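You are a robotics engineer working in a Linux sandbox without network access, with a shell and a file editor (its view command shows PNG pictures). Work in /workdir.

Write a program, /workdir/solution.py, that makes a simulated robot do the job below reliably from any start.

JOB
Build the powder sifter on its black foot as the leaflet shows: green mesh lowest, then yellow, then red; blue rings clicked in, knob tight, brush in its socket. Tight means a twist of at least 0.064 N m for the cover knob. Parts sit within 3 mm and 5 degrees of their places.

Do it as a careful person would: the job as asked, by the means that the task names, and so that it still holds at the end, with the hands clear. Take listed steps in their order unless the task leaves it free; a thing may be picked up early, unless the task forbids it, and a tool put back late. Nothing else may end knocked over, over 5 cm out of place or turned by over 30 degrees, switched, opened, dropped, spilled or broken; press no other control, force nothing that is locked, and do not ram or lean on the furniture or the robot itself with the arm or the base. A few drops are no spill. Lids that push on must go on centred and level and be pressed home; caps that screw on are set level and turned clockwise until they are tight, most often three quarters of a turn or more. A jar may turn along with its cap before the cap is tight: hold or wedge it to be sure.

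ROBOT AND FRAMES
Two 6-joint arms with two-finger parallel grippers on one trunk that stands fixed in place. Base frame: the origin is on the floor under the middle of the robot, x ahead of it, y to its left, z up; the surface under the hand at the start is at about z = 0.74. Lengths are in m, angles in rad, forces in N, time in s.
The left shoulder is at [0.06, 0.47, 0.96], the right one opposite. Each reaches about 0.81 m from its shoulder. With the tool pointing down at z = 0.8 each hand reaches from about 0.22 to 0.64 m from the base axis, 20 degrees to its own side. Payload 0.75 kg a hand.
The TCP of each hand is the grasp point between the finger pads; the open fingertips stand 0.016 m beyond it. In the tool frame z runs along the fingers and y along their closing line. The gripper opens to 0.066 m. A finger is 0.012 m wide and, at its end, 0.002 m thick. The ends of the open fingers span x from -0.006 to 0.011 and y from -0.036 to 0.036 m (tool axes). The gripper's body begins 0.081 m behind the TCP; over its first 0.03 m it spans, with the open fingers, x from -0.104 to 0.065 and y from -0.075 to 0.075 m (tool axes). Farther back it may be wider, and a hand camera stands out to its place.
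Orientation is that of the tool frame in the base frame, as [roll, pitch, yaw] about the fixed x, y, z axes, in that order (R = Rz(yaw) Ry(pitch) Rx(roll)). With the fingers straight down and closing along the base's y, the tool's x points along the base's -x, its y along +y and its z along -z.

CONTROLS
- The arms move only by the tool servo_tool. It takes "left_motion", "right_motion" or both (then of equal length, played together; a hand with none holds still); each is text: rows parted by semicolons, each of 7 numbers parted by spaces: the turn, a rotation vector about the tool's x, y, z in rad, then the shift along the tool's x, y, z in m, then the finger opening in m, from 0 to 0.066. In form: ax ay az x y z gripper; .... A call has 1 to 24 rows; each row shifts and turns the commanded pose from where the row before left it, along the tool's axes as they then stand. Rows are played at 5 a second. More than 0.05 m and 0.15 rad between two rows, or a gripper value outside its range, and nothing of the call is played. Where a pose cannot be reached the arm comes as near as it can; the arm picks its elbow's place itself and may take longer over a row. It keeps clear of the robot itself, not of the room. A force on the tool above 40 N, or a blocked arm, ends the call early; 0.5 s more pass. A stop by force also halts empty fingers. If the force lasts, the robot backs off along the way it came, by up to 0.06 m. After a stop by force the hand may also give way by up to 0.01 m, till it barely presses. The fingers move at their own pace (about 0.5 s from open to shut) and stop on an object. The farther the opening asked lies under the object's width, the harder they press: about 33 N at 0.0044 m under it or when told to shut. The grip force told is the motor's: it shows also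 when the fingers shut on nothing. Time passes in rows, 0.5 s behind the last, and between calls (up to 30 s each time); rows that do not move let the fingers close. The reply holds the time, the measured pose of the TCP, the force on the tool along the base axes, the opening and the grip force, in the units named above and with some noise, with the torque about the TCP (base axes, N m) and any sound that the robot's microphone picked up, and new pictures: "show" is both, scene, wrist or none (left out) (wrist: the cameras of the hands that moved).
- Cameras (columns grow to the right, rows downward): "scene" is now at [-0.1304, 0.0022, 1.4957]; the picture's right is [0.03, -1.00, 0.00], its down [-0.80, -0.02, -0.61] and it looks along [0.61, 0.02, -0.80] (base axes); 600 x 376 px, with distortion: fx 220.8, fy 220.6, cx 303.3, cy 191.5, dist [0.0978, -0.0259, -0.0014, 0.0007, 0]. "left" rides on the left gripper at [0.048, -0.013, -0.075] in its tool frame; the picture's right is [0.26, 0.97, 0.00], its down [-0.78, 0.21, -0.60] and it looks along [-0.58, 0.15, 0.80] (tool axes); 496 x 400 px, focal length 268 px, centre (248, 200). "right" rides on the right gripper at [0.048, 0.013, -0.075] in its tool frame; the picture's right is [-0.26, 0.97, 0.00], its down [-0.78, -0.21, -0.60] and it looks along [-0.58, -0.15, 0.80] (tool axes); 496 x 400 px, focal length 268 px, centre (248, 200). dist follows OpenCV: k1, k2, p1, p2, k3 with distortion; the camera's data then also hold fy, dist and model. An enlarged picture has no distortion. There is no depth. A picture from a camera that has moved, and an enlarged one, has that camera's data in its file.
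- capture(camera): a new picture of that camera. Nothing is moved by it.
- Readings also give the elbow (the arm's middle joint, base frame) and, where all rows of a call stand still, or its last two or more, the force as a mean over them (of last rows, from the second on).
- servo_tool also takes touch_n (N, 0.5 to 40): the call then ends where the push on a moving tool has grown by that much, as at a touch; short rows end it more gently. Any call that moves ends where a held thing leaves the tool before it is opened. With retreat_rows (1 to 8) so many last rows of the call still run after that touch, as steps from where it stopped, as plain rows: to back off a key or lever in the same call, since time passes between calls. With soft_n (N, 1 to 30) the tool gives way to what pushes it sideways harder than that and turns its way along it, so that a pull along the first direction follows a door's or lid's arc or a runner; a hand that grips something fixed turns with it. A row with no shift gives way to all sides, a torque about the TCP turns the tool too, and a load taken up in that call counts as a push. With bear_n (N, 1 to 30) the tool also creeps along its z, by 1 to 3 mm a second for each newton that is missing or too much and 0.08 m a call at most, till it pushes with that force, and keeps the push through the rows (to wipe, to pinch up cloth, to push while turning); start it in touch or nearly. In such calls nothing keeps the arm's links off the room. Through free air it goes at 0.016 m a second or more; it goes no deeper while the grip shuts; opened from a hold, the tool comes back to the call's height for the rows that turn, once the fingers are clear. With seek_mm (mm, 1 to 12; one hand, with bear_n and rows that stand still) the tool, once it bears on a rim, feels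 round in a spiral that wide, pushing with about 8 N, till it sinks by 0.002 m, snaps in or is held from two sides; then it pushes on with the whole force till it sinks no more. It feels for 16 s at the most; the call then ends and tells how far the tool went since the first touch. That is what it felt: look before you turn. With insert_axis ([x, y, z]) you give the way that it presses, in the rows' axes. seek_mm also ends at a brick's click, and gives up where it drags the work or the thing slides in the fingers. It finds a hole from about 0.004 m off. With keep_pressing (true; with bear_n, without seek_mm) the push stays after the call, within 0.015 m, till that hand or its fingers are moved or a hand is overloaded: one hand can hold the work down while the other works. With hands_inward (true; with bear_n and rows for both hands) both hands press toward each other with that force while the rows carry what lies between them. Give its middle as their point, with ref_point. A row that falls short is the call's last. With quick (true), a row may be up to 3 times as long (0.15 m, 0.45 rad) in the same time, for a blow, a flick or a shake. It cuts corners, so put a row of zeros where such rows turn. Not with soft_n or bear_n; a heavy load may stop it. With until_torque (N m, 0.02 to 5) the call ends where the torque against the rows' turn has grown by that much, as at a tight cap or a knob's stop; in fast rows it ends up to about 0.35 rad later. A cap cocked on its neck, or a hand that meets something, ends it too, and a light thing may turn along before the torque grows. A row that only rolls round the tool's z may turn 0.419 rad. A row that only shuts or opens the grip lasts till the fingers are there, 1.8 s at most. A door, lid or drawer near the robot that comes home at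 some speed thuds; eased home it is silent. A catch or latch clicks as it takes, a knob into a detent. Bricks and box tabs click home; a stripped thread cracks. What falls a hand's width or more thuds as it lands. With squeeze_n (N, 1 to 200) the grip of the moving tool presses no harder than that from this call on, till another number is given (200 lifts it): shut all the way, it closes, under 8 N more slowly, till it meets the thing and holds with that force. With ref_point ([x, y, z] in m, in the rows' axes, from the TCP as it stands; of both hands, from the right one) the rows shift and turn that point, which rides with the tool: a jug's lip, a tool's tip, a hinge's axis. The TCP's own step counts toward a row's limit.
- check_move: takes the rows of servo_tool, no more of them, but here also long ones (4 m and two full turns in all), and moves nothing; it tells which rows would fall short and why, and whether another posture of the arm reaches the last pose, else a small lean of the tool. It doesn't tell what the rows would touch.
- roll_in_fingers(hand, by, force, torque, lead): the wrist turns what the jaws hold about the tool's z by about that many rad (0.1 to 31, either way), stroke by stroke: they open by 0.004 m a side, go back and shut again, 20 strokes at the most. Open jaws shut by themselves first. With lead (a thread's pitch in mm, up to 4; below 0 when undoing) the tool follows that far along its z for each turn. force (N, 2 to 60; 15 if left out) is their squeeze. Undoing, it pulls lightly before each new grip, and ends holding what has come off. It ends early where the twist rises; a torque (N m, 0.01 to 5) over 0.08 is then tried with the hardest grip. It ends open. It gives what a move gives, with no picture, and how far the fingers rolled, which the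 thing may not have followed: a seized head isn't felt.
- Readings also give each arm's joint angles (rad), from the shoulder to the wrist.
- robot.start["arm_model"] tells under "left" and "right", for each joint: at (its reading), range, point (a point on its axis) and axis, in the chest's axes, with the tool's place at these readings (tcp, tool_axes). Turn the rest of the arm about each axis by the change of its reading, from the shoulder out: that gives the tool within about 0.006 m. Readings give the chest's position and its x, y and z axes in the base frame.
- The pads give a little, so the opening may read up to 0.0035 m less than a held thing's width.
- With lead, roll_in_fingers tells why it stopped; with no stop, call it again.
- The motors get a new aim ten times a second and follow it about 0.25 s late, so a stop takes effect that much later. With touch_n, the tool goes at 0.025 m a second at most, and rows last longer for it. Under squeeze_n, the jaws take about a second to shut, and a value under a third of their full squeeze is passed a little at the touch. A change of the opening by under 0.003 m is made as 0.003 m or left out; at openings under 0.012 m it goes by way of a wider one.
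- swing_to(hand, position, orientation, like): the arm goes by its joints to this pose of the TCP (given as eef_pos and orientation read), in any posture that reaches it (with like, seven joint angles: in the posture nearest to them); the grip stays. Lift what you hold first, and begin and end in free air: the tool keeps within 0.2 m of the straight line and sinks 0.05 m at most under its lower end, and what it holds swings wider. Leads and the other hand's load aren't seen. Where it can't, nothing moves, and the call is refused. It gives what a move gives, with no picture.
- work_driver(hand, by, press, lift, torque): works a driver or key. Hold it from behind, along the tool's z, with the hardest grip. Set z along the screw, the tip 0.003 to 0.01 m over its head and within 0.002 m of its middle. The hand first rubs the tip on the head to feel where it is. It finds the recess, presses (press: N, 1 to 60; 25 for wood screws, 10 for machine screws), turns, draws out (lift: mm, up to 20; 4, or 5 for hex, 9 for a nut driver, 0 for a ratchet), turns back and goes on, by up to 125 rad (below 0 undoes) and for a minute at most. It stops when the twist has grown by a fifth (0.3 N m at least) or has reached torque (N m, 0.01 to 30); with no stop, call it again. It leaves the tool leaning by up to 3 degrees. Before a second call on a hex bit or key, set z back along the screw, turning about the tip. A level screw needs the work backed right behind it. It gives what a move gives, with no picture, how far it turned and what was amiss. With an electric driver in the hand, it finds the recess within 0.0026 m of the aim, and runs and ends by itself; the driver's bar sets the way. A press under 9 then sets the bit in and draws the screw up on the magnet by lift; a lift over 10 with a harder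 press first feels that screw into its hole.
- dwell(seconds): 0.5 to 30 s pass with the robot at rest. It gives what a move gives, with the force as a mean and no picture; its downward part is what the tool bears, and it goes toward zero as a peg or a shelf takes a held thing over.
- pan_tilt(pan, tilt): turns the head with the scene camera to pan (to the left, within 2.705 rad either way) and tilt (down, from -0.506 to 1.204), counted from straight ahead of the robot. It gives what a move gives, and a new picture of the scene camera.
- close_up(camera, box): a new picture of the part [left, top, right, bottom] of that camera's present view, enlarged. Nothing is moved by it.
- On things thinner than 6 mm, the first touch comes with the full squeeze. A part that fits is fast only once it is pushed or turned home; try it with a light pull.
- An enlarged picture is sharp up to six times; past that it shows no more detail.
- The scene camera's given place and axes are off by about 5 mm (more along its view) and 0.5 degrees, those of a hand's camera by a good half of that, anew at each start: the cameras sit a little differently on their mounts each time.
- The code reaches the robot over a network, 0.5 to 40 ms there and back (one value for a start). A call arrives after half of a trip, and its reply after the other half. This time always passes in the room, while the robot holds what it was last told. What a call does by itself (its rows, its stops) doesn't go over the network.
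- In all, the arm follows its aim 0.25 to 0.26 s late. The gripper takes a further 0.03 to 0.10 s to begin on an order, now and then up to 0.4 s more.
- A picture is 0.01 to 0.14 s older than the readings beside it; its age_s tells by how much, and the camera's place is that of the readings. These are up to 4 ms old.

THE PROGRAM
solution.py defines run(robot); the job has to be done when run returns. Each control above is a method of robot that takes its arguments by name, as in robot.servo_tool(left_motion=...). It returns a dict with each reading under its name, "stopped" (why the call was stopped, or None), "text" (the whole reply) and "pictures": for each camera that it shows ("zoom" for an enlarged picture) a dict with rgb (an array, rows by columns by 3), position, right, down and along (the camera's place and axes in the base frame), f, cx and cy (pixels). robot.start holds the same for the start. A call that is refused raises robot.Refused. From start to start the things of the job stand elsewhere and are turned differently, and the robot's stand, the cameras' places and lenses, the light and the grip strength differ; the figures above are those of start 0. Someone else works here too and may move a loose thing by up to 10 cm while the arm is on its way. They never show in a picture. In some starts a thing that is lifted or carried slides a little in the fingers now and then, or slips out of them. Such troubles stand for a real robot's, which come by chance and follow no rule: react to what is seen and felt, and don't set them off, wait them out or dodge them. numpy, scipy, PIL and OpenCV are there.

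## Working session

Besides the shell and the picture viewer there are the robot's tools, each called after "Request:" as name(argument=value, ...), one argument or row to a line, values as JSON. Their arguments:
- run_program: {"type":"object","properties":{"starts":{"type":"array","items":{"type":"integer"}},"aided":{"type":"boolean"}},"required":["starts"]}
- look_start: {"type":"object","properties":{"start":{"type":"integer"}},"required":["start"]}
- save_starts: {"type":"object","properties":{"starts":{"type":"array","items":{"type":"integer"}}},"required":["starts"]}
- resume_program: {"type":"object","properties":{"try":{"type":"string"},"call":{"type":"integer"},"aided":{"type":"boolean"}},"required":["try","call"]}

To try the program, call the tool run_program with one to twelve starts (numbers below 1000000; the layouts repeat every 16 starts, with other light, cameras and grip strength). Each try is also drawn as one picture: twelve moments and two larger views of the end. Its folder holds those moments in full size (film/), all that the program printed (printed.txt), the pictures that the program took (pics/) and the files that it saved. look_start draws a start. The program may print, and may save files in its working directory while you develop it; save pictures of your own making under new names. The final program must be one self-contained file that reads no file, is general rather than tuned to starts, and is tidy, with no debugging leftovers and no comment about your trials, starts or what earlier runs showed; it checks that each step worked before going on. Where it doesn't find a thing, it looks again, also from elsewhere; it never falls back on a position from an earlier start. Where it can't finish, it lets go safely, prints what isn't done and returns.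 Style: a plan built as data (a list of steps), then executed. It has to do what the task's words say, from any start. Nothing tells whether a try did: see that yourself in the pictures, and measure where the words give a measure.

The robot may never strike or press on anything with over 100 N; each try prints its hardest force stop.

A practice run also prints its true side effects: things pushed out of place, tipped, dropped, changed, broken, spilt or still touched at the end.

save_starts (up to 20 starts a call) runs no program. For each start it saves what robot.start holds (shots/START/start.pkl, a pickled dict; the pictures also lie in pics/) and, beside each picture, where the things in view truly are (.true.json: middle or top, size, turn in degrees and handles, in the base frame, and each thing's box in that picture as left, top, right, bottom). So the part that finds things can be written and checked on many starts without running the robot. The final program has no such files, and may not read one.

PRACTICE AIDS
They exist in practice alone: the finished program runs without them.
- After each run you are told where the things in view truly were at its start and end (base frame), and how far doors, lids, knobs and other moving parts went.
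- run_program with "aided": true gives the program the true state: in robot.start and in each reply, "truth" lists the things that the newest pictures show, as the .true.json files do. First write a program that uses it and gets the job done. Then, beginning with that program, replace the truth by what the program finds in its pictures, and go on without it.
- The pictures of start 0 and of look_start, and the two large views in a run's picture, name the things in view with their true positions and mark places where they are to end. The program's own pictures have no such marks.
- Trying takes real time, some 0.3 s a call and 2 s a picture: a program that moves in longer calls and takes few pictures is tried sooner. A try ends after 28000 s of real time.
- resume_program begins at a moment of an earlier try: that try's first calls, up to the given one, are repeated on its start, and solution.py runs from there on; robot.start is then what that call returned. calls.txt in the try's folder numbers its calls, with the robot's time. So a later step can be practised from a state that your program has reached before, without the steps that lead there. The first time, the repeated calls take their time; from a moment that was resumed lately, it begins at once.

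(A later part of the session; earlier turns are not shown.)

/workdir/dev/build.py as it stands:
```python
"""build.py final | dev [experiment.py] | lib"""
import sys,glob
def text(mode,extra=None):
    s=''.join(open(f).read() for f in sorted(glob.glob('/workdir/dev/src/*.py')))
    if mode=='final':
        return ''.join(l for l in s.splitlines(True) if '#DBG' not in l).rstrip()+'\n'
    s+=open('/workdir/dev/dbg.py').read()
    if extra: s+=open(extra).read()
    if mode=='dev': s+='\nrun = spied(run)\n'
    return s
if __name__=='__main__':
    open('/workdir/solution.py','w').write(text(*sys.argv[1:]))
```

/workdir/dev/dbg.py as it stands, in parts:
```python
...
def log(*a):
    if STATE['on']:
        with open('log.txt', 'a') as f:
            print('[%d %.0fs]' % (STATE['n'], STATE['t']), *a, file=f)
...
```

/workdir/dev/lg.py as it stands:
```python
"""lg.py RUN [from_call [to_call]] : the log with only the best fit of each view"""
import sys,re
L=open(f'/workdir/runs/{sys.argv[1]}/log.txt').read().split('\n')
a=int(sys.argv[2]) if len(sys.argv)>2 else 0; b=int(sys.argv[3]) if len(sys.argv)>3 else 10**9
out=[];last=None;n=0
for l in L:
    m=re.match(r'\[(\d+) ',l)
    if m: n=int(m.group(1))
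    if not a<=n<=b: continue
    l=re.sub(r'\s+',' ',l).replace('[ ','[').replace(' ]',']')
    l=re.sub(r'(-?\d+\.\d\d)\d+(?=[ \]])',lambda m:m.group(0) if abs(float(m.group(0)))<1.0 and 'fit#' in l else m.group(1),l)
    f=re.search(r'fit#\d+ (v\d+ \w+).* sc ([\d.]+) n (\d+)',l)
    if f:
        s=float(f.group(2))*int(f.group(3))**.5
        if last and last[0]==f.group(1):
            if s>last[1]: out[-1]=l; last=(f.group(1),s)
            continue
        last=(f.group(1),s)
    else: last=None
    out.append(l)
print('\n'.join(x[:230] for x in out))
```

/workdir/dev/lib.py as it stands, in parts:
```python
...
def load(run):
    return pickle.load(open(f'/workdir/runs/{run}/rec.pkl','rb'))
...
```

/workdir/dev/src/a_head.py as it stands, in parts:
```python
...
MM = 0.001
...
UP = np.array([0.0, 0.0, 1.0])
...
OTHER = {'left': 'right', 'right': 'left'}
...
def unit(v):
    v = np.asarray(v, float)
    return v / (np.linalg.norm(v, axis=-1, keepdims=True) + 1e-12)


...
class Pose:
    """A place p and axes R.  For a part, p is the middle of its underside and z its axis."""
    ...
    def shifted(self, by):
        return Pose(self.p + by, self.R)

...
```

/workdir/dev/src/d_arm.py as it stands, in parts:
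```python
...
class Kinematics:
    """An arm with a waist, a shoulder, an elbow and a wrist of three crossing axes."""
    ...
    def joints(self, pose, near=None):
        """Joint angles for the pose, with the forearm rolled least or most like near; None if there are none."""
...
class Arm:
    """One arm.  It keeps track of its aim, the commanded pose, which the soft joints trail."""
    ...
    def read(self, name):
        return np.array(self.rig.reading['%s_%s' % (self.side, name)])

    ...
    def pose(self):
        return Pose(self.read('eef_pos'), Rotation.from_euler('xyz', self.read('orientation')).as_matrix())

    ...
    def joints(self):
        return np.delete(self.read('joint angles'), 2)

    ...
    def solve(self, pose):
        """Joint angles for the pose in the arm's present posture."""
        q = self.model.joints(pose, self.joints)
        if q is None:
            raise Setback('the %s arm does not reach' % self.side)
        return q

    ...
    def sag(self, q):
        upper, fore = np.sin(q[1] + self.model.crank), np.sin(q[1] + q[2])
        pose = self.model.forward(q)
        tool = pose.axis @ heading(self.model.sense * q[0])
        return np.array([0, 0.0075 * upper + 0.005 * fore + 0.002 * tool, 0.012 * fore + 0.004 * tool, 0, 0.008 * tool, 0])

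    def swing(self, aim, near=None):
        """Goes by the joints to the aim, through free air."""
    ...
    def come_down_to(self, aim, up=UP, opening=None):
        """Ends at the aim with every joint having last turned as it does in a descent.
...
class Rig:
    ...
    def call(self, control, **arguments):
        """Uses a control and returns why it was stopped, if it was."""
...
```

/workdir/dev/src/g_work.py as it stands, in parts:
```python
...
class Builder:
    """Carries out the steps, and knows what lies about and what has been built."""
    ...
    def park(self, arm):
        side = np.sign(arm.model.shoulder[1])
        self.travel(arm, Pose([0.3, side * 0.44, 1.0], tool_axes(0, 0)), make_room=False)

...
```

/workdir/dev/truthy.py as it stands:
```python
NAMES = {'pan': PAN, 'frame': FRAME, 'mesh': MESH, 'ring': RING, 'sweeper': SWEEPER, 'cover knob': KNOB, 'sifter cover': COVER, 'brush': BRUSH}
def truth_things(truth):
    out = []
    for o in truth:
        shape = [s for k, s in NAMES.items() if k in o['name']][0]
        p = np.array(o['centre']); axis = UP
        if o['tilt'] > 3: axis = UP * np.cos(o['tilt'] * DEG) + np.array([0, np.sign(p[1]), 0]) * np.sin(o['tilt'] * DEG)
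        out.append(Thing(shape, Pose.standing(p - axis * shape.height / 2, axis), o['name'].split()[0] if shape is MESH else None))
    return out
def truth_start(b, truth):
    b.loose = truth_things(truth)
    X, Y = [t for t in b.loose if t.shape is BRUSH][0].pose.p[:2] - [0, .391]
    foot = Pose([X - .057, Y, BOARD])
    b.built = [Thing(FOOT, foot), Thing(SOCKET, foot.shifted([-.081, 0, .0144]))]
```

```bash
cd /workdir/dev; python lg.py 014_start6 235 | grep -v -E "File|\^|~" | cut -c1-170; echo; python lg.py 014_start10 215 | cut -c1-170 | head -32; tail -3 ../runs/014_start10/calls.txt | cut -c1-400; for r in 014_start6 014_start10; do python lg.py $r | grep -E "STEP|miss|gap|SEATED|snap" | sed -E 's/ q \[.*//; s/ tilt.*//; s/^\[[0-9]+ [0-9]+s\] //' | tr '\n' ' ' | sed 's/STEP/\nSTEP/g' | cut -c1-520; done
```

```text
[236 273s] fit#151 v85 mesh p [0.4926 -0.0105 0.8777] d [0.3 -0.4 -0.1] ax [-0. 0.1] sc 0.55 n 355 err 0.26 0.12
[236 273s] gap [0.43 0.54 -15.30] tilt [-0.00 0.10] [-1.2 -2.1 2.8]
[238 275s] fit#152 v86 mesh p [0.4936 -0.0104 0.8645] d [0.4 -0.3 -0.3] ax [-0. 0.2] sc 0.47 n 240 err 0.40 0.18
[238 275s] gap [-0.61 0.44 -2.13] tilt [-0.02 0.20] [1.6 1.8 3.8]
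[240 278s] travel right 1 clear 17 wanted 13
[242 279s] fit#153 v87 mesh p [0.4941 -0.0102 0.8612] d [0.5 -1.1 -0.3] ax [-0. -0.] sc 0.54 n 294 err 0.41 0.16
[242 279s] SEATED mesh [1.05 -0.15 -1.20] [-0.00 -0.01]
[242 279s] STEP 7 ring
[242 279s] choice 0.8005848078652672
[242 279s] plan right lean 22 [0.55 -0.27 0.75]
[242 279s] travel right 1 clear 40 wanted 25
[245 283s] fit#155 v88 ring p [0.5557 -0.2692 0.7538] d [0.1 1.4 2.5] ax [-2.5 0.4] sc 0.54 n 575 err 0.18 0.14
[248 287s] fit#156 v89 ring p [0.5526 -0.2679 0.7543] d [-1.2 1.7 1.4] ax [-2.1 0.1] sc 0.60 n 313 err 0.21 0.22
[248 287s] miss [-4.54 -1.82 -2.20] q [0.56 0.73 1.38 -0.42 1.15 2.13]
[250 290s] fit#157 v90 ring p [0.5526 -0.2681 0.7543] d [-0. -0.2 -0.] ax [-2.1 0.2] sc 0.60 n 283 err 0.26 0.24
[250 290s] miss [-0.17 -1.28 -1.40] q [0.56 0.73 1.39 -0.41 1.15 2.12]
[252 292s] at grasp [-0.42 0.64 0.40] [0. 0.7 3.6]
[253 294s] width 0.0065
[254 295s] travel right 2 clear 20 wanted 17
[256 298s] travel left 1 clear 64 wanted 25
[258 299s] fit#159 v91 frame p [0.4931 -0.0102 0.8393] d [-0.2 1.1 0.2] ax [-0.1 -0.] sc 0.52 n 395 err 0.24 0.15
[259 299s] fit#162 v92 frame p [0.4938 -0.0097 0.8371] d [-0.3 0.2 -0.2] ax [-0. 0.] sc 0.58 n 398 err 0.17 0.10
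[260 301s] SETBACK the ring has slipped out
[260 301s] Traceback (most recent call last):
 try: main(Spy(robot))
 b.assemble(step); break
 placing.line_up()
 miss = self.see() + UP * (step.depth + (4 if attempt else 10) * MM)
 raise Setback('the %s has slipped out' % hold.shape.name)
<run_path>.Setback: the ring has slipped out

[260 301s] real time 513


[215 252s] fit#135 v77 frame p [0.5436 0.0395 0.8377] d [-0.1 0.2 -0.3] ax [-0. 0.1] sc 0.59 n 501 err 0.15 0.08
[215 252s] gap [-0.60 0.45 -0.34] tilt [-0.04 0.07] [-0.4 0.4 2.3]
[217 254s] travel left 1 clear 31 wanted 25
[219 256s] fit#136 v78 frame p [0.5436 0.04 0.8375] d [0.6 -0. 0.1] ax [0.1 -0.] sc 0.58 n 552 err 0.16 0.08
[219 256s] SEATED frame [0.64 -0.04 0.06] [0.09 -0.03]
[219 256s] STEP 6 yellow mesh
[219 256s] choice 1.2372559722265282
[219 256s] plan right lean 46 [0.37 -0.41 0.75]
[219 256s] travel right 1 clear 82 wanted 25
[222 260s] fit#138 v79 mesh p [0.3698 -0.4146 0.7441] d [0.9 -0.3 0.5] ax [0.6 -15.8] sc 0.51 n 398 err 0.27 0.16
[225 266s] fit#141 v80 mesh p [0.3755 -0.4254 0.7494] d [3.8 -4.6 -0.] ax [-0.4 -14.2] sc 0.48 n 348 err 0.13 0.15
[225 266s] miss [6.12 -9.13 4.35] q [0.46 0.23 2.59 1.34 -0.50 -0.17]
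[227 269s] fit#143 v81 mesh p [0.3756 -0.4254 0.7495] d [0.1 0. 0.] ax [-0.4 -14.1] sc 0.47 n 282 err 0.14 0.18
[227 269s] miss [0.13 0.70 0.81] q [0.43 0.23 2.59 1.33 -0.52 -0.19]
[229 271s] at grasp [-0.60 -0.46 0.42] [-2.3 -2. 3.8]
[230 273s] width 0.0104
[231 274s] travel right 1 clear 23 wanted 20
[232 274s] REFUSED swing_to it found no way there; nothing moved
[232 274s] SETBACK swing_to was refused: it found no way there; nothing moved
[232 274s] Traceback (most recent call last):
 File "solution.py", line 651, in call
 reply = getattr(self.robot, control)(**arguments)
 File "solution.py", line 1279, in f
 try: r = getattr(s._r, name)(**k)
 ~~~~~~~~~~~~~~~~~~~^^^^^
 ~~~~~~~~~~~~^^
Refused: it found no way there; nothing moved

229 271.2 s servo_tool
230 272.7 s servo_tool
231 273.8 s servo_tool

STEP 0 pan miss [1.55 3.06 -1.86] miss [-0.64 -0.23 -1.14] gap [-4.26 4.28 -44.38] gap [-0.19 1.75 -21.42] gap [-0.01 0.08 -13.86] gap [-0.60 0.36 -1.05] SEATED pan [0.82 -0.32 -0.61] [0.04 0.07] 
STEP 1 frame miss [-1.28 -4.80 -7.20] miss [0.24 -0.15 0.68] gap [-6.93 3.23 -44.55] gap [1.30 -1.49 -18.07] gap [0.29 -0.12 -11.15] gap [-1.07 -0.55 -4.16] gap [-1.56 -0.88 -2.26] SEATED frame [1.53 0.76 -0.08] [-0.04 0.03] 
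STEP 2 green mesh miss [-2.93 -5.29 -3.62] miss [0.06 0.07 -0.10] gap [7.03 4.15 -47.34] gap [0.36 -0.97 -21.26] gap [-1.96 -2.40 -21.23] gap [-0.13 -0.04 -16.49] gap [-0.24 0.87 -1.34] SEATED mesh [0.17 -0.24 -2.06] [0.18 -0.17] 
STEP 3 ring miss [-5.66 3.99 -2.32] miss [0.19 0.27 -0.03] gap [1.93 3.46 -40.31] gap [0.59 -1.82 -20.00] gap [-0.24 -0.73 -12.63] gap [-0.65 -0.40 -4.08] gap [-0.64 -0.26 -2.24] presser miss [3.01 3.49 -27.68] presser miss [-0.78 6.47 -14.00] presser miss [2.36 -3.71 -5.79] TEXT servo_tool ['heard: snap'] 
STEP 4 sweeper miss [-2.88 -4.11 -4.29] miss [2.61 3.81 3.28] miss [-2.56 -4.26 -3.15] miss [2.94 4.13 3.82] gap [-0.51 1.19 -55.46] gap [-1.52 -2.18 -32.01] gap [0.85 -0.92 -22.33] gap [-0.34 1.02 -20.80] gap [-1.16 0.02 -4.54] gap [-1.47 0.00 -0.61] SEATED sweeper [0.58 0.76 0.63] [-0.11 0.31] 
STEP 5 frame miss [-2.55 3.32 -3.03] miss [0.13 0.48 -0.83] gap [-0.03 1.25 -41.72] gap [0.21 2.54 -21.57] gap [0.76 0.56 -10.22] gap [0.48 0.24 -2.30] SEATED frame [-0.76 -0.26 0.04] [-0.06 0.06] 
STEP 6 yellow mesh miss [-0.88 2.37 -0.61] miss [-0.16 -0.41 0.31] gap [1.24 2.11 -46.82] gap [-1.79 -3.63 -27.47] gap [0.43 0.54 -15.30] gap [-0.61 0.44 -2.13] SEATED mesh [1.05 -0.15 -1.20] [-0.00 -0.01] 
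STEP 7 ring miss [-4.54 -1.82 -2.20] miss [-0.17 -1.28 -1.40]  miss = self.see() + UP * (step.depth + (4 if attempt else 10) * MM) 

STEP 0 pan miss [-5.79 2.79 -5.01] miss [0.44 -0.74 -0.05] gap [-4.81 -3.06 -42.53] gap [-0.57 2.43 -21.72] gap [-0.85 -0.37 -12.54] gap [-1.05 -0.97 -2.47] SEATED pan [0.77 0.86 0.01] [0.03 0.20] 
STEP 1 frame miss [-2.95 5.25 -6.18] miss [-0.77 0.08 1.14] gap [-1.92 0.25 -42.12] gap [0.38 1.05 -20.23] gap [0.45 0.49 -11.50] gap [-1.21 0.33 -3.05] gap [-1.17 0.29 -1.86] SEATED frame [1.13 -0.05 0.00] [-0.05 -0.08] 
STEP 2 green mesh miss [-1.28 4.47 -4.55] miss [-1.08 0.98 -2.86] gap [3.02 -2.90 -47.55] gap [-0.41 2.08 -25.03] gap [-0.29 1.28 -17.00] gap [-0.00 -1.67 -14.54] gap [0.26 1.50 -18.14] gap [0.18 0.13 -15.22] gap [-0.58 -0.87 -2.50] SEATED mesh [0.57 1.09 -1.05] [-0.06 -0.19] 
STEP 3 ring miss [4.97 -6.21 2.15] miss [-1.00 0.03 0.09] gap [-4.33 -7.09 -39.58] gap [-0.04 -2.26 -21.23] gap [-0.53 0.22 -12.59] gap [-0.33 0.11 -2.02] presser miss [-10.96 -2.77 -23.40] presser miss [-3.49 2.49 -13.77] presser miss [4.50 -0.89 -6.30] TEXT servo_tool ['heard: snap'] 
STEP 4 sweeper miss [0.24 1.09 -1.17] gap [-0.66 0.95 -56.6] gap [0.37 2.43 -29.63] gap [-0.50 0.00 -22.80] gap [-0.95 0.68 -12.94] gap [-3.94 -0.18 0.67] SEATED sweeper [2.78 -1.40 -0.01] [0.04 -0.73] 
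STEP 5 frame miss [-5.97 1.72 -4.75] miss [-0.55 -0.21 0.38] gap [-6.45 2.12 -42.04] gap [1.66 4.24 -20.19] gap [0.58 -0.72 -8.77] gap [-0.50 0.45 -4.60] gap [-0.78 0.89 -2.97] gap [-0.60 0.45 -0.34] SEATED frame [0.64 -0.04 0.06] [0.09 -0.03] 
STEP 6 yellow mesh miss [6.12 -9.13 4.35] miss [0.13 0.70 0.81] 
```

```bash
cd /workdir/dev; cat > t11.py <<'EOF'
from lib import *
r=load(sys.argv[1])
st=pickle.load(open('/workdir/shots/10/start.pkl','rb'))
K={s:Kinematics(st['arm_model'][s],np.array(st['chest position'])) for s in OTHER}
for a in r['arm']:
    if int(sys.argv[2])<=a['call']<=int(sys.argv[3]):
        A=Pose(*a['aim']); k=K[a['side']]; up=k.joints(A.shifted(0.01*UP),a['q'])-a['qa']
        print(a['call'],a['side'][0],a['kind'],'dq',np.round((k.joints(Pose(*a['pose']),a['q'])-a['qa'])*1e3),'up',np.round(up*1e3,1),'aim',np.round(A.p*1e3,1),'dp',np.round((Pose(*a['pose']).p-A.p)*1e3,1),a['force'],'%.1f'%(a['width']*1e3))
EOF
python lg.py 014_start6 | grep -E "STEP [345]"; python lg.py 014_start10 | grep -E "STEP [345]"; python t11.py 014_start6 126 172;
```

```text
[95 108s] STEP 3 ring
[139 162s] STEP 4 sweeper
[184 212s] STEP 5 frame
[108 128s] STEP 3 ring
[152 186s] STEP 4 sweeper
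[187 221s] STEP 5 frame
127 l servo dq [ 3.  5. 15. -2.  6.  5.] up [  0.  -22.3  -1.8  44.6   8.7 -49.9] aim [452.   32.9 873.9] dp [-4.7  2.5 -8.8] [-4.2  5.2  2.8] 0.0
129 l servo dq [4. 5. 5. 1. 2. 2.] up [  0.  -21.8  -2.2  45.9   7.8 -51.2] aim [454.7  29.3 878.1] dp [-3.3 -0.3 -5.2] [-0.6  1.8  2.6] 0.0
130 r servo dq [ 0. 11. -2.  2.  8.  1.] up [ -0.3 -12.1 -11.3  -4.2  23.    5.9] aim [530.8 -34.4 860. ] dp [-2.1 -0.6 -6.7] [0.4 0.4 4.8] 6.5
130 l servo dq [ 4.  7. 14.  5.  1. -3.] up [  0.  -22.   -1.5  44.5   7.9 -49.7] aim [457.   25.5 871.5] dp [-4.5  2.9 -9.6] [-3.7  5.   4. ] 0.0
131 r servo dq [ 2.  4. -1.  0. -8.  7.] up [ -0.3 -12.5 -10.6  -4.   22.7   5.6] aim [528.6 -36.7 853.4] dp [ 0.1  1.8 -1.3] [-2.4 -1.7  7.2] 6.5
131 l servo dq [ 2.  4.  9. -3. -3.  2.] up [  0.  -22.2  -1.1  45.3   7.6 -50.4] aim [454.8  26.8 864.9] dp [-2.3  2.1 -5.4] [-2.3  3.7  3.6] 0.0
132 r servo dq [ 1. -2. -3.  6. -5.  3.] up [ -0.3 -12.8 -10.   -3.9  22.5   5.5] aim [526.9 -38.5 848.5] dp [0.6 2.6 3.5] [-1.9 -1.2  7. ] 6.5
132 l servo dq [ 1.  0.  5. -9. -3.  4.] up [  0.  -22.4  -0.8  45.9   7.4 -50.9] aim [453.1  27.8 859.9] dp [-0.8  0.7 -1. ] [-3.3  4.   5.1] 0.0
133 r servo dq [ 1. -5. -6. 10. -8.  0.] up [ -0.3 -13.   -9.7  -3.8  22.3   5.3] aim [525.8 -39.7 845.2] dp [1.6 3.9 6.8] [-2.3 -1.   9.2] 6.5
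133 l servo dq [ 1. -3.  2. -8. -7.  1.] up [  0.  -22.5  -0.6  46.4   7.3 -51.3] aim [452.   28.5 856.6] dp [0.3 0.1 2. ] [-0.8  1.6  6. ] 0.0
134 r servo dq [  1.  -9.  -7.  13. -12.  -1.] up [ -0.3 -13.2  -9.3  -3.7  22.2   5.2] aim [524.7 -40.9 842. ] dp [2.4 5.1 9.9] [ 5.8  5.7 11. ] 6.5
134 l servo dq [-0. -4. -0. -6. -5. -4.] up [  0.  -22.7  -0.5  46.8   7.2 -51.7] aim [450.8  29.2 853.3] dp [ 1.2 -0.2  3.6] [-1.8  1.3  6.7] 0.0
135 r servo dq [ 1.  9.  5. -0.  6. -2.] up [ -0.3 -12.1 -11.3  -4.2  23.    5.9] aim [530.8 -34.4 860. ] dp [-3.2 -1.2 -7.7] [-4.1 -2.8  3.8] 6.5
135 l servo dq [ 0. 12. 10. 10. 10. -8.] up [  0.  -22.   -1.5  44.5   7.9 -49.7] aim [457.   25.5 871.5] dp [ -3.8   3.1 -12.7] [-2.   3.1  0.9] 0.0
136 l servo dq [-2. 30. -1.  2.  9.  0.] up [  0.  -21.3  -7.6  51.1   5.6 -58.4] aim [403.   53.7 926. ] dp [ -0.9   0.7 -17. ] [ 4.7 -6.7 -5.3] 0.0
137 r servo dq [ 2.  9.  4. -2.  1. -2.] up [ -0.3 -12.1 -11.3  -4.2  23.    5.9] aim [530.8 -34.4 860. ] dp [-2.2 -0.8 -7.4] [2.3 1.1 1.2] 20.5
138 r servo dq [ 1. 42. 15.  1.  0.  0.] up [ -0.3  -8.6 -17.5  -3.6  25.7   5.6] aim [530.8 -34.4 897.1] dp [ -6.   -3.8 -32.3] [ 0.3  2.1 -5.9] 20.5
139 r swing dq [-2. 32.  2.  2. -2. -4.] up [ -0.3 -12.7 -15.5  -1.5  28.2   1.9] aim [ 449.1 -126.2  912.5] dp [ -1.4  -1.8 -17.3] [10.2  7.9 -1.6] 20.5
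140 l swing dq [ 3. 15.  2.  3. -4. -5.] up [  0.4  -5.8 -29.1  -0.   34.9   0.4] aim [ 302.9  439.6 1004.4] dp [ 0.6 -1.4 -4.4] [ 6.2 -0.3  0.4] 0.0
141 r swing dq [-1. 10.  9.  7.  1. -7.] up [ -0.3 -14.4  -8.9   2.1  21.4  -9.5] aim [378.4 -96.4 846.7] dp [-3.  -3.3 -7.4] [-5.1 -8.5  1.6] 20.5
142 r servo dq [-1. 10.  9. -0. -1. -1.] up [ -0.3 -14.4  -8.9   2.1  21.4  -9.5] aim [378.4 -96.4 846.7] dp [-1.6 -3.5 -7. ] [-0.4 -1.   1.7] 44.3
144 r swing dq [-0. 38. -3.  4.  4. -4.] up [ -0.3 -16.9  -5.9   3.7  20.8 -10.2] aim [ 386.6 -117.8  823.4] dp [ -3.5  -4.2 -17.2] [ 7.4 11.1 -4.2] 44.3
145 r servo dq [-1.  5.  0.  9. -1. -7.] up [ -0.3 -18.1  -3.8   4.   19.8 -10.1] aim [ 387.3 -117.6  805.4] dp [-1.8 -0.3 -3.1] [0.4 2.5 2.9] 44.3
147 r servo dq [-1.  8.  8. 10.  5. -8.] up [ -0.3 -18.5  -3.2   4.1  19.6 -10.2] aim [ 384.4 -121.8  801.1] dp [-4.4 -4.  -6.2] [-5.6 -8.4  2.3] 44.3
149 r servo dq [ 1.  7. -2.  7.  1. -6.] up [ -0.3 -18.2  -3.7   4.1  19.8 -10.2] aim [ 387.  -117.9  804.4] dp [-1.9  0.4 -3. ] [1.5 3.2 3.2] 44.3
151 r servo dq [ 1.  9. 10.  9.  5. -6.] up [ -0.3 -18.4  -3.3   4.   19.7 -10.1] aim [ 384.4 -122.2  801.2] dp [-4.9 -4.1 -6.6] [-5.2 -8.2  2.6] 44.3
153 r servo dq [ 2.  7.  9.  9.  6. -6.] up [ -0.3 -19.2  -1.9   4.2  19.1 -10. ] aim [ 384.8 -122.1  788.9] dp [-5.  -3.5 -5.5] [-4.4 -6.6  3.4] 44.3
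154 r servo dq [-1.  7.  8.  9.  3. -7.] up [ -0.3 -19.5  -1.3   4.3  18.8  -9.9] aim [ 385.  -122.   783.8] dp [-3.8 -3.6 -5.4] [-3.6 -4.5  4. ] 44.3
155 r servo dq [-1.  8.  7.  4. -0. -2.] up [ -0.3 -19.5  -1.3   4.3  18.8  -9.9] aim [ 385.  -122.   783.8] dp [-2.7 -3.5 -5.7] [-1.9 -2.1  2.2] 19.5
156 r servo dq [-1. 36. 13.  4. -7. -3.] up [ -0.3 -16.7  -6.5   3.5  21.1 -10.2] aim [ 385.  -122.   828.8] dp [ -5.2  -6.6 -20.1] [-0.1  0.3 -5.5] 19.5
157 r swing dq [  1.  29.  23.  -3. -10.   5.] up [ -0.3 -11.8 -16.7   0.3  28.5  -0.6] aim [412.9 -88.8 923.7] dp [ -4.6  -4.5 -22.1] [ 1.4  1.  -5.2] 19.5
158 l swing dq [-1.  4. 17. -7.  4.  4.] up [ -0.   -7.3 -22.6  -9.7  24.   20.3] aim [470.  142.2 993.7] dp [-3.6  3.2 -8.6] [-8.7  4.8 -0.2] 0.0
159 l servo dq [-0.  4. 16. -3.  2.  0.] up [ -0.   -7.3 -22.6  -9.7  24.   20.3] aim [470.  142.2 993.7] dp [-3.5  2.3 -8.3] [-3.7  1.7 -0.8] 66.0
163 r swing dq [ 1.  7. 17. -1. -0.  3.] up [ -0.3  -3.3 -26.8   0.2  30.1  -0.4] aim [494.7  -1.9 917.2] dp [ -3.1  -2.6 -11. ] [-4.8 -5.2  1.9] 19.5
166 r servo dq [ 0.  5. 11.  4. -4.  2.] up [ -0.3  -6.7 -20.6   0.8  27.2  -1.6] aim [494.5  -0.1 889.7] dp [-2.2 -0.9 -6.9] [0.  0.  3.9] 19.5
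169 r servo dq [3. 8. 4. 3. 5. 5.] up [ -0.3  -7.5 -18.9   0.6  26.4  -1.2] aim [493.7  -2.1 879.7] dp [-3.3 -0.3 -6.7] [-2.5 -2.6  2.6] 19.5
172 r servo dq [ 2.  6. 13. -0. -3.  2.] up [ -0.2  -6.5 -20.6   0.9  27.1  -2. ] aim [494.5  -2.2 879.4] dp [-3.1 -1.  -8.1] [-5.  -5.5  1.4] 19.5
```

```bash
cd /workdir/dev; python t11.py 014_start10 158 182; python lg.py 014_start10 165 184 | cut -c1-150; python t11.py 014_start6 253 260
```

```text
159 l servo dq [ 1.  9.  7. -5.  7.  3.] up [  0.  -18.9  -0.5  -3.1  16.9  10.2] aim [447.  157.5 786.6] dp [-4.9  2.8 -6. ] [-8.8  4.3  2.8] 43.6
160 l servo dq [ 1. 11.  6. -6.  7.  1.] up [  0.  -19.2  -0.1  -3.1  16.7  10.1] aim [447.1 157.5 782.8] dp [-5.   2.7 -6.6] [-6.9  3.7  2.9] 43.6
161 l servo dq [ 1. 12.  4. -4.  4.  0.] up [  0.  -19.2  -0.1  -3.1  16.7  10.1] aim [447.1 157.5 782.8] dp [-3.8  2.3 -6.6] [-9.2  5.6  1.3] 20.8
162 l servo dq [ 1. 39.  6. -3. -2. -1.] up [  0.  -16.3  -5.7  -2.5  19.1  11. ] aim [447.1 157.5 827.8] dp [ -6.3   3.5 -20.6] [ 2.7 -1.6 -5.6] 20.8
163 l swing dq [ -2.  31.  16.   9.  -1. -10.] up [  0.  -13.9 -15.2   0.5  29.1  -0.6] aim [449.7 115.8 923.5] dp [ -4.4   4.4 -22.1] [ 0.6  0.3 -5.7] 20.8
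164 r swing dq [ 1.  8. 13. -8.  0.  5.] up [  0.   -3.5 -27.6  -7.5  25.7  19. ] aim [ 518.3 -116.   998.8] dp [-2.1 -1.6 -9.9] [-11.6  -5.5  -1.5] 20.6
165 r servo dq [ 1.  7. 14.  0.  0. -2.] up [  0.   -3.5 -27.6  -7.5  25.7  19. ] aim [ 518.3 -116.   998.8] dp [-2.7 -0.6 -9.1] [-9.7 -4.  -0.8] 66.0
169 l swing dq [ -2.   7.  15.  10.  -1. -11.] up [  0.   -7.6 -19.9   0.2  27.5  -0.2] aim [539.   36.3 917.2] dp [ -2.9   2.5 -10.9] [-10.4  10.2  -0.2] 20.8
172 l servo dq [ 0.  8.  9.  4.  3. -2.] up [  0.  -11.3 -13.8  -0.   25.    0. ] aim [537.9  37.  888.4] dp [-3.1  1.7 -9.1] [-5.2  4.9  1.3] 20.8
175 l servo dq [ 0.  7. 11.  2. -2.  1.] up [  0.  -11.5 -13.2   0.8  24.7  -1.1] aim [538.3  38.4 880.8] dp [-2.7  1.8 -8.5] [-6.5  5.2  0.7] 20.8
178 l servo dq [ 0. -1. -3. -2.  8.  7.] up [  0.  -13.2 -10.1   0.9  23.3  -1.2] aim [538.3  37.7 859.5] dp [-0.3  0.5  0.6] [ 0.9 -0.2  4.2] 20.8
181 l servo dq [-1. -3. -5. -1.  9.  6.] up [  0.  -14.1  -8.5   1.   22.6  -1.3] aim [538.3  37.4 848.1] dp [0.6 0.4 2.8] [-1.7  3.   9.4] 20.6
[166 205s] fit#97 v53 ring p [0.5422 0.0425 0.8247] d [-0. 1.6 -1.4] ax [0. -0.2] sc 0.51 n 521 err 0.37 0.16
[167 205s] fit#100 v54 ring p [0.5429 0.0396 0.8253] d [-0.1 -0.4 0.2] ax [-0. 0.] sc 0.55 n 564 err 0.18 0.08
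[168 205s] fit#101 v55 mesh p [0.5426 0.0394 0.8204] d [-0.4 -0.6 -0.] ax [0. 0.] sc 0.38 n 169 err 0.21 0.07
[170 207s] fit#102 v56 mesh p [0.5438 0.0375 0.8204] d [1.1 -0.4 -0.7] ax [0. 1.9] sc 0.50 n 124 err 0.56 0.60
[171 207s] fit#105 v56 sweeper p [0.5437 0.039 0.881] d [1.1 -0.7 0.8] ax [1.1 -1.5] sc 0.50 n 215 err 0.13 0.48
[171 207s] gap [-0.66 0.95 -56.6] tilt [1.07 -1.45] [-10.4 10.2 -0.2]
[173 210s] fit#106 v58 mesh p [0.5429 0.0414 0.8207] d [0.1 0.3 1.] ax [-0.1 -0.1] sc 0.50 n 183 err 0.18 0.27
[174 210s] fit#107 v58 sweeper p [0.5426 0.0376 0.854] d [-0.4 -0.3 0.1] ax [-0.1 1.8] sc 0.49 n 265 err 0.08 0.43
[174 210s] gap [0.37 2.43 -29.63] tilt [-0.12 1.82] [-5.2 4.9 1.3]
[176 213s] fit#108 v60 mesh p [0.543 0.0399 0.8202] d [0. -0.1 -0.2] ax [0.1 0.] sc 0.49 n 160 err 0.18 0.33
[177 213s] fit#109 v60 sweeper p [0.5435 0.04 0.8472] d [0.1 -0.1 0.] ax [-0.4 0.4] sc 0.52 n 257 err 0.08 0.45
[177 213s] gap [-0.50 0.00 -22.80] tilt [-0.39 0.38] [-6.5 5.2 0.7]
[179 215s] fit#110 v62 mesh p [0.5445 0.0399 0.8182] d [1.6 -1.2 -1.4] ax [-0.1 -0.1] sc 0.50 n 126 err 0.19 0.46
[180 215s] fit#111 v62 sweeper p [0.544 0.0393 0.8373] d [-0.8 1. 0.1] ax [3.2 -3.8] sc 0.32 n 225 err 0.12 0.67
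[180 215s] gap [-0.95 0.68 -12.94] tilt [3.18 -3.83] [0.9 -0.2 4.2]
[182 216s] fit#112 v64 mesh p [0.5443 0.0394 0.8231] d [-0.5 0.2 0.5] ax [0.6 -0.6] sc 0.46 n 148 err 0.16 0.34
[183 216s] fit#113 v64 sweeper p [0.5469 0.0402 0.8237] d [3.4 0.4 -1.7] ax [0.9 -4.3] sc 0.48 n 146 err 0.16 0.58
[183 216s] gap [-3.94 -0.18 0.67] tilt [0.94 -4.28] [-1.7 3. 9.4]
253 r servo dq [3. 8. 1. 5. 1. 2.] up [ -0.3 -19.   -1.5   4.   18.6  -9.6] aim [ 508.  -278.5  782.3] dp [-2.6  0.9 -3.9] [0.8 2.5 4.2] 6.5
254 r servo dq [  1.  36.  16.   2. -10.   2.] up [ -0.3 -16.1  -6.8   3.4  20.9 -10. ] aim [ 508.  -278.5  827.3] dp [ -8.1  -3.5 -21.6] [ 0.   0.4 -5.6] 6.5
255 r swing dq [ -1.  34.  19.  -1. -11.   5.] up [ -0.3 -12.4 -13.1   1.9  23.5 -10.1] aim [ 499.9 -282.   880. ] dp [ -5.6  -3.8 -20.8] [-0.3  0.5 -5.3] 6.5
256 r swing dq [-1. 33.  5. -3.  6.  7.] up [ -0.3  -9.  -20.6   4.4  29.   -7.5] aim [404.6 -94.2 957.6] dp [ -1.1  -2.7 -18.7] [ 5.6  6.8 -1.6] 2.2
257 l swing dq [  2.   0.  26.  -7. -14.   2.] up [ -0.   -2.  -29.6  -5.   25.6  19.2] aim [ 496.   111.9 1006.4] dp [-1.8  1.5 -9.4] [-10.5   5.4  -1.9] 66.0
260 r swing dq [ 1.  6. 20. -1. -2.  3.] up [ -0.3  -0.4 -32.1   1.9  32.2  -4.9] aim [511.5 -41.  950.8] dp [ -2.9  -2.2 -10.8] [-11.6 -12.1  -3.3] 2.2
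```

```bash
cd /workdir/dev; python - <<'EOF'
from lib import *
r=load('013_start10')
st=pickle.load(open('/workdir/shots/10/start.pkl','rb'))
K={s:Kinematics(st['arm_model'][s],np.array(st['chest position'])) for s in OTHER}
A={a['call']:a for a in r['arm']}
def dq(a): return (K[a['side']].joints(Pose(*a['pose']),a['q'])-a['qa'])*1e3
for first in (28,132,236):
    print('posture',A[first]['qa'].round(2),'sag model',(Arm.sag(type('x',(),{'model':K[A[first]['side']]}),A[first]['qa'])*1e3).round(1))
    for j in range(6):
        print(' j',j,[int(round(dq(A[first+13*j+k])[j])) for k in range(13)])
    for kind in range(4):
        print('  kind',kind,[np.round(dq(A[first-24+6*kind+k])[1:3]).astype(int).tolist() for k in range(6)])
EOF
```

```text
posture [ 0.62  0.41  1.88  0.55  0.43 -0.9 ] sag model [ 0.   8.9 10.8  0.   3.6  0. ]
 j 0 [-12, -10, -11, -10, -6, -7, -9, -5, -7, -8, -10, -9, -8]
 j 1 [-2, -5, -5, -4, 0, 4, 8, 12, 17, 20, 21, 22, 23]
 j 2 [15, 14, 10, 15, 20, 24, 19, 23, 23, 19, 21, 26, 20]
 j 3 [7, 2, 5, 4, 8, 3, 16, 14, 15, 18, 17, 21, 23]
 j 4 [-4, -7, -8, -2, 4, 8, 3, 7, 7, 2, 5, 6, 2]
 j 5 [-25, -28, -27, -25, -21, -21, -17, -13, -5, -28, -11, -25, -31]
  kind 0 [[6, -2], [2, 6], [9, 0], [5, 6], [7, 1], [4, 2]]
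  kind 1 [[6, 2], [4, 3], [5, 7], [4, 2], [1, 8], [3, 1]]
  kind 2 [[-1, 9], [-1, 11], [1, 6], [-2, 10], [-3, 14], [-1, 10]]
  kind 3 [[0, 12], [-2, 15], [-4, 13], [0, 11], [-3, 13], [-2, 14]]
posture [ 0.76  0.84  0.95 -0.01  0.64  0.01] sag model [ 0.  12.7 14.3  0.   5.2  0. ]
 j 0 [2, 0, -2, -1, 2, 2, 2, 5, 4, 2, 3, 6, 2]
 j 1 [-2, -4, -6, -4, 1, 6, 11, 14, 17, 21, 25, 32, 31]
 j 2 [21, 19, 26, 25, 29, 25, 24, 29, 28, 24, 18, 23, 29]
 j 3 [0, -12, -12, -6, -3, 0, 4, 1, 5, 0, 6, 2, 3]
 j 4 [-2, -11, -2, -9, -4, 10, -6, 1, 5, -3, -3, 3, 5]
 j 5 [2, -1, 4, 0, 4, 8, 15, 12, 12, 5, 8, 9, 7]
  kind 0 [[10, 0], [22, 3], [4, 17], [8, 1], [13, 5], [11, -2]]
  kind 1 [[6, 5], [11, 6], [11, -2], [4, 9], [8, 6], [17, 2]]
  kind 2 [[9, 14], [12, 13], [1, 16], [2, 15], [-1, 16], [2, 20]]
  kind 3 [[2, 17], [-1, 20], [-2, 17], [6, 24], [2, 26], [4, 17]]
posture [ 0.51  0.16  2.23 -0.12  0.41  0.24] sag model [0.  6.7 9.6 0.  2.7 0. ]
 j 0 [-1, 3, 2, 1, 5, 7, 3, 5, 3, 4, 7, 4, 7]
 j 1 [11, 11, 11, 13, 17, 22, 25, 29, 33, 34, 35, 36, 38]
 j 2 [-16, -17, -17, -19, -15, -10, -7, -8, -9, -7, -3, -6, -4]
 j 3 [-6, -10, 9, 3, 9, 0, -1, 11, 2, 6, 10, 6, 6]
 j 4 [8, 7, 13, 11, 16, 20, 18, 21, 9, 13, 20, 21, 25]
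 j 5 [-10, -6, -11, -3, 1, 6, 10, 4, 1, 5, -10, 4, -2]
  kind 0 [[2, 2], [3, 1], [3, 2], [3, -1], [6, -2], [4, 1]]
  kind 1 [[7, -2], [8, -2], [6, -1], [8, -2], [5, 2], [7, -7]]
  kind 2 [[7, -6], [7, -5], [9, -10], [8, -10], [12, -10], [12, -15]]
  kind 3 [[12, -15], [11, -13], [15, -19], [15, -18], [10, -14], [12, -15]]
```

```bash
cd /workdir/dev; cat > x7.py <<'EOF'

def show(arm, tag):
    dq = (arm.solve(arm.pose) - arm.solve(arm.aim)) * 1e3
    log(tag, 'dq', np.round(dq).astype(int), 'dp', np.round((arm.pose.p - arm.aim.p) * 1e3, 1), 'F', arm.read('wrist_force'))
def run(robot):
    b = Builder(robot); rnd = np.random.default_rng(1)
    truth_start(b, robot.start['truth'])
    for arm in b.arms.values(): b.park(arm)
    arm = b.arms['right']
    R = np.array(RR)
    A, B = Pose([.3873, -.1176, .8354], R), Pose([.3844, -.1218, .8311], R)
    arm.swing(A.shifted(0.018 * UP))
    for aim in (A, B, A, B):
        arm.come_down_to(aim); show(arm, 'A')
    b.rig.call('dwell', seconds=2); show(arm, 'dwell')
    for k in range(3): arm.follow([arm.aim]); show(arm, 'still')
    follow = arm.follow
    def traced(aims, opening=None):
        for a in aims:
            follow([a]); log('   cmd', np.round((arm.solve(a) - arm.solve(aims[-1])) * 1e3).astype(int)[:3], 'act', np.round((arm.solve(arm.pose) - arm.solve(aims[-1])) * 1e3).astype(int)[:3])
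    arm.follow = traced
    for aim in (A, B): arm.come_down_to(aim); show(arm, 'B')
    arm.follow = follow
    # long, slow radial sweeps
    out = unit([.33, .35, 0])
    for sign in (1, -1):
        for k in range(10):
            arm.follow([arm.aim.shifted(sign * 1.0 * MM * out)]); show(arm, 'radial %d' % sign)
    for sign in (1, -1):
        for k in range(3):
            arm.follow([arm.aim.shifted(sign * i * MM * out) for i in range(1, 6)]); show(arm, 'radial5 %d' % sign)
EOF
python - <<'EOF'
from lib import *
r=load('014_start6'); a=[a for a in r['arm'] if a['call']==145][0]
open('x7f.py','w').write(open('truthy.py').read()+'RR=%r\n'%a['aim'][1].tolist()+open('x7.py').read())
EOF
python build.py dev x7f.py
```

```text
(no output)
```

Request:
run_program(
  starts=[6],
  aided=true,
)

```text
start 6: the program ran to its end; ended at 61 s after 60 calls; force stops 0; side effects: none; picture: runs/015_start6/film.png
truly, at the start (base frame, m): sifter pan middle [0.55, 0.125, 0.77], turned -90.0 degrees; sifter frame middle [0.303, 0.089, 0.77], turned 139.0 degrees; green fine mesh middle [0.278, -0.106, 0.763], turned -12.0 degrees; lump sweeper middle [0.44, 0.182, 0.759], turned -90.0 degrees; sifter frame middle [0.33, 0.253, 0.77], turned -90.0 degrees; yellow medium mesh middle [0.372, -0.438, 0.763], turned 10.0 degrees; lump sweeper middle [0.467, 0.415, 0.759], turned -177.0 degrees; sifter frame middle [0.339, 0.41, 0.77], turned 127.0 degrees; red coarse mesh middle [0.316, -0.252, 0.763], turned 91.0 degrees; lump sweeper middle [0.392, -0.134, 0.759], turned -32.0 degrees; sifter cover middle [0.558, 0.292, 0.769], turned 8.0 degrees; sieve brush middle [0.55, 0.381, 0.811], turned -90.0 degrees; blue clamp ring middle [0.55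, -0.145, 0.762], turned -90.0 degrees; blue clamp ring middle [0.55, -0.273, 0.762], turned -90.0 degrees; blue clamp ring middle [0.526, -0.466, 0.76], turned 6.0 degrees; cover knob middle [0.431, -0.316, 0.761], turned 48.0 degrees
truly, at the end (base frame, m): sifter pan middle [0.55, 0.125, 0.77], turned -90.0 degrees; sifter frame middle [0.303, 0.089, 0.77], turned 139.0 degrees; green fine mesh middle [0.278, -0.106, 0.763], turned -12.0 degrees; lump sweeper middle [0.44, 0.182, 0.759], turned -90.0 degrees; sifter frame middle [0.33, 0.253, 0.77], turned -90.0 degrees; yellow medium mesh middle [0.372, -0.438, 0.763], turned 10.0 degrees; lump sweeper middle [0.467, 0.415, 0.759], turned -177.0 degrees; sifter frame middle [0.339, 0.41, 0.77], turned 127.0 degrees; red coarse mesh middle [0.316, -0.252, 0.763], turned 91.0 degrees; lump sweeper middle [0.392, -0.134, 0.759], turned -32.0 degrees; sifter cover middle [0.558, 0.292, 0.769], turned 8.0 degrees; sieve brush middle [0.55, 0.381, 0.811], turned -90.0 degrees; blue clamp ring middle [0.55, -0.145, 0.762], turned -90.0 degrees; blue clamp ring middle [0.55, -0.273, 0.762], turned -90.0 degrees; blue clamp ring middle [0.526, -0.466, 0.76], turned 6.0 degrees; cover knob middle [0.431, -0.316, 0.761], turned 48.0 degrees
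```

```bash
cd /workdir/dev; python lg.py 015_start6 | grep -v travel | sed -E 's/^\[[0-9]+ [0-9]+s\] //'
```

```text
A dq [1 4 3 5 -5 -6] dp [-1.4 0.2 -2.9] F [0.3 2.3 3.6]
A dq [1 7 -4 8 5 -6] dp [-1.8 0.2 -2.9] F [0.8 3. 3.1]
A dq [0 6 0 5 0 -9] dp [-1.3 -0. -2.9] F [1.2 1.6 3.9]
A dq [2 6 0 5 -1 -6] dp [-1.6 0.4 -3.1] F [1.1 1.5 3.3]
dwell dq [1 8 -1 4 1 -5] dp [-1.6 -0. -3.6] F [0.4 0.4 3.4]
still dq [1 8 0 4 0 -5] dp [-1.6 -0.1 -3.8] F [0.5 1.5 3.]
still dq [1 9 -2 5 2 -6] dp [-1.6 -0.2 -3.9] F [-0.5 1.2 2.2]
still dq [1 9 -1 5 1 -6] dp [-1.7 -0.3 -4.1] F [1.1 1.3 3.2]
cmd [0 -38 32] act [1 -2 32]
cmd [7 -42 5] act [4 -6 19]
cmd [14 -45 -24] act [12 -8 -12]
cmd [14 -45 -24] act [12 -10 -12]
cmd [12 -38 -20] act [12 -10 -12]
cmd [9 -29 -15] act [12 -10 -13]
cmd [6 -20 -11] act [4 -10 -10]
cmd [4 -14 -7] act [4 -7 -9]
cmd [3 -8 -4] act [1 -3 -6]
cmd [1 -4 -2] act [1 8 -4]
cmd [0 -1 -1] act [0 8 -3]
cmd [0 0 0] act [0 8 -2]
B dq [0 8 -2 8 2 -8] dp [-1.6 -0.1 -3.7] F [1.5 2.2 2.6]
cmd [0 -22 -32] act [-1 15 -32]
cmd [14 -45 -24] act [12 -6 -31]
cmd [14 -45 -24] act [11 -7 -30]
cmd [12 -38 -20] act [12 -7 -22]
cmd [9 -29 -15] act [11 -7 -20]
cmd [6 -20 -11] act [5 -7 -12]
cmd [4 -14 -7] act [2 -8 -8]
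cmd [3 -8 -4] act [2 -1 -7]
cmd [1 -4 -2] act [1 7 -6]
cmd [0 -1 -1] act [2 8 -6]
cmd [0 0 0] act [1 7 -1]
B dq [1 7 -1 7 1 -7] dp [-2. -0. -3.7] F [2. 3.7 3.3]
radial 1 dq [0 6 4 7 0 -5] dp [-2.1 -1.3 -4.] F [-2.7 -3.1 2.7]
radial 1 dq [0 5 11 5 -5 -3] dp [-3.1 -2.5 -5.7] F [-4.3 -5.5 2.5]
radial 1 dq [0 6 16 4 -5 -1] dp [-3.5 -3.8 -6.9] F [-4.8 -8.3 1.9]
radial 1 dq [0 5 18 5 -9 -1] dp [-3.7 -3.6 -7.4] F [-5.7 -8.8 1.3]
radial 1 dq [0 6 13 5 -5 -1] dp [-3.2 -2.7 -6.2] F [-5.6 -9.1 0.7]
radial 1 dq [1 8 9 4 -1 0] dp [-3.1 -2.8 -6.3] F [-6.4 -9.2 1.5]
radial 1 dq [1 11 6 3 0 -1] dp [-2.8 -2.3 -7.1] F [-6.9 -8.6 1.4]
radial 1 dq [1 8 11 2 -2 0] dp [-3.4 -3. -7.] F [-5.6 -9.7 1.5]
radial 1 dq [1 8 11 3 -2 -1] dp [-3.3 -3. -6.8] F [-6.2 -9. 1.5]
radial 1 dq [1 10 8 3 -1 -1] dp [-3.1 -2.6 -7.] F [-5.7 -9.2 0.4]
radial -1 dq [1 13 2 3 1 -2] dp [-2.2 -1.7 -6.9] F [-3.5 -5.4 0.7]
radial -1 dq [-1 17 -5 4 5 -3] dp [-1.2 -1.3 -7.] F [0.3 2.4 1.1]
radial -1 dq [-1 20 -8 3 5 -5] dp [-0.7 -1.3 -7.9] F [3.9 5.2 0.7]
radial -1 dq [-1 23 -5 4 6 -6] dp [-1.6 -2.2 -9.9] F [4.6 7.1 -1.2]
radial -1 dq [-2 26 -6 4 5 -8] dp [-1.4 -2.4 -11.1] F [5.1 8.6 -1.4]
radial -1 dq [-2 29 -10 4 5 -6] dp [-0.8 -1.8 -11.5] F [4.3 7.2 -1.3]
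radial -1 dq [-2 32 -5 3 3 -6] dp [-1.6 -3.1 -13.7] F [5.9 9. -2.8]
radial -1 dq [-3 35 -7 5 3 -9] dp [-1.4 -3.4 -15.1] F [5.9 9.9 -1.1]
radial -1 dq [-2 38 -10 4 7 -7] dp [-1.6 -3.2 -15.6] F [6.3 10.5 -3.2]
radial -1 dq [-4 40 -10 6 6 -9] dp [-1.5 -3.8 -16.6] F [7.3 11.1 -3.4]
radial5 1 dq [-1 24 11 3 -3 0] dp [-3.7 -5.6 -14.5] F [-3.1 -3.6 -1.3]
radial5 1 dq [0 11 9 1 -3 -1] dp [-2.5 -2.9 -7.4] F [-6.7 -9.5 1.2]
radial5 1 dq [1 13 4 1 0 -1] dp [-2.1 -2.1 -7.3] F [-6.2 -9.5 1.2]
radial5 -1 dq [0 29 -10 3 8 -7] dp [-1.4 -1.9 -11.5] F [5.4 7.7 -0.4]
radial5 -1 dq [-2 39 -7 5 5 -8] dp [-2.2 -3.7 -17.] F [8. 11.1 -3.6]
radial5 -1 dq [-4 39 -6 5 5 -7] dp [-1.8 -4.5 -16.8] F [8.1 11.2 -4.4]
real time 74
```

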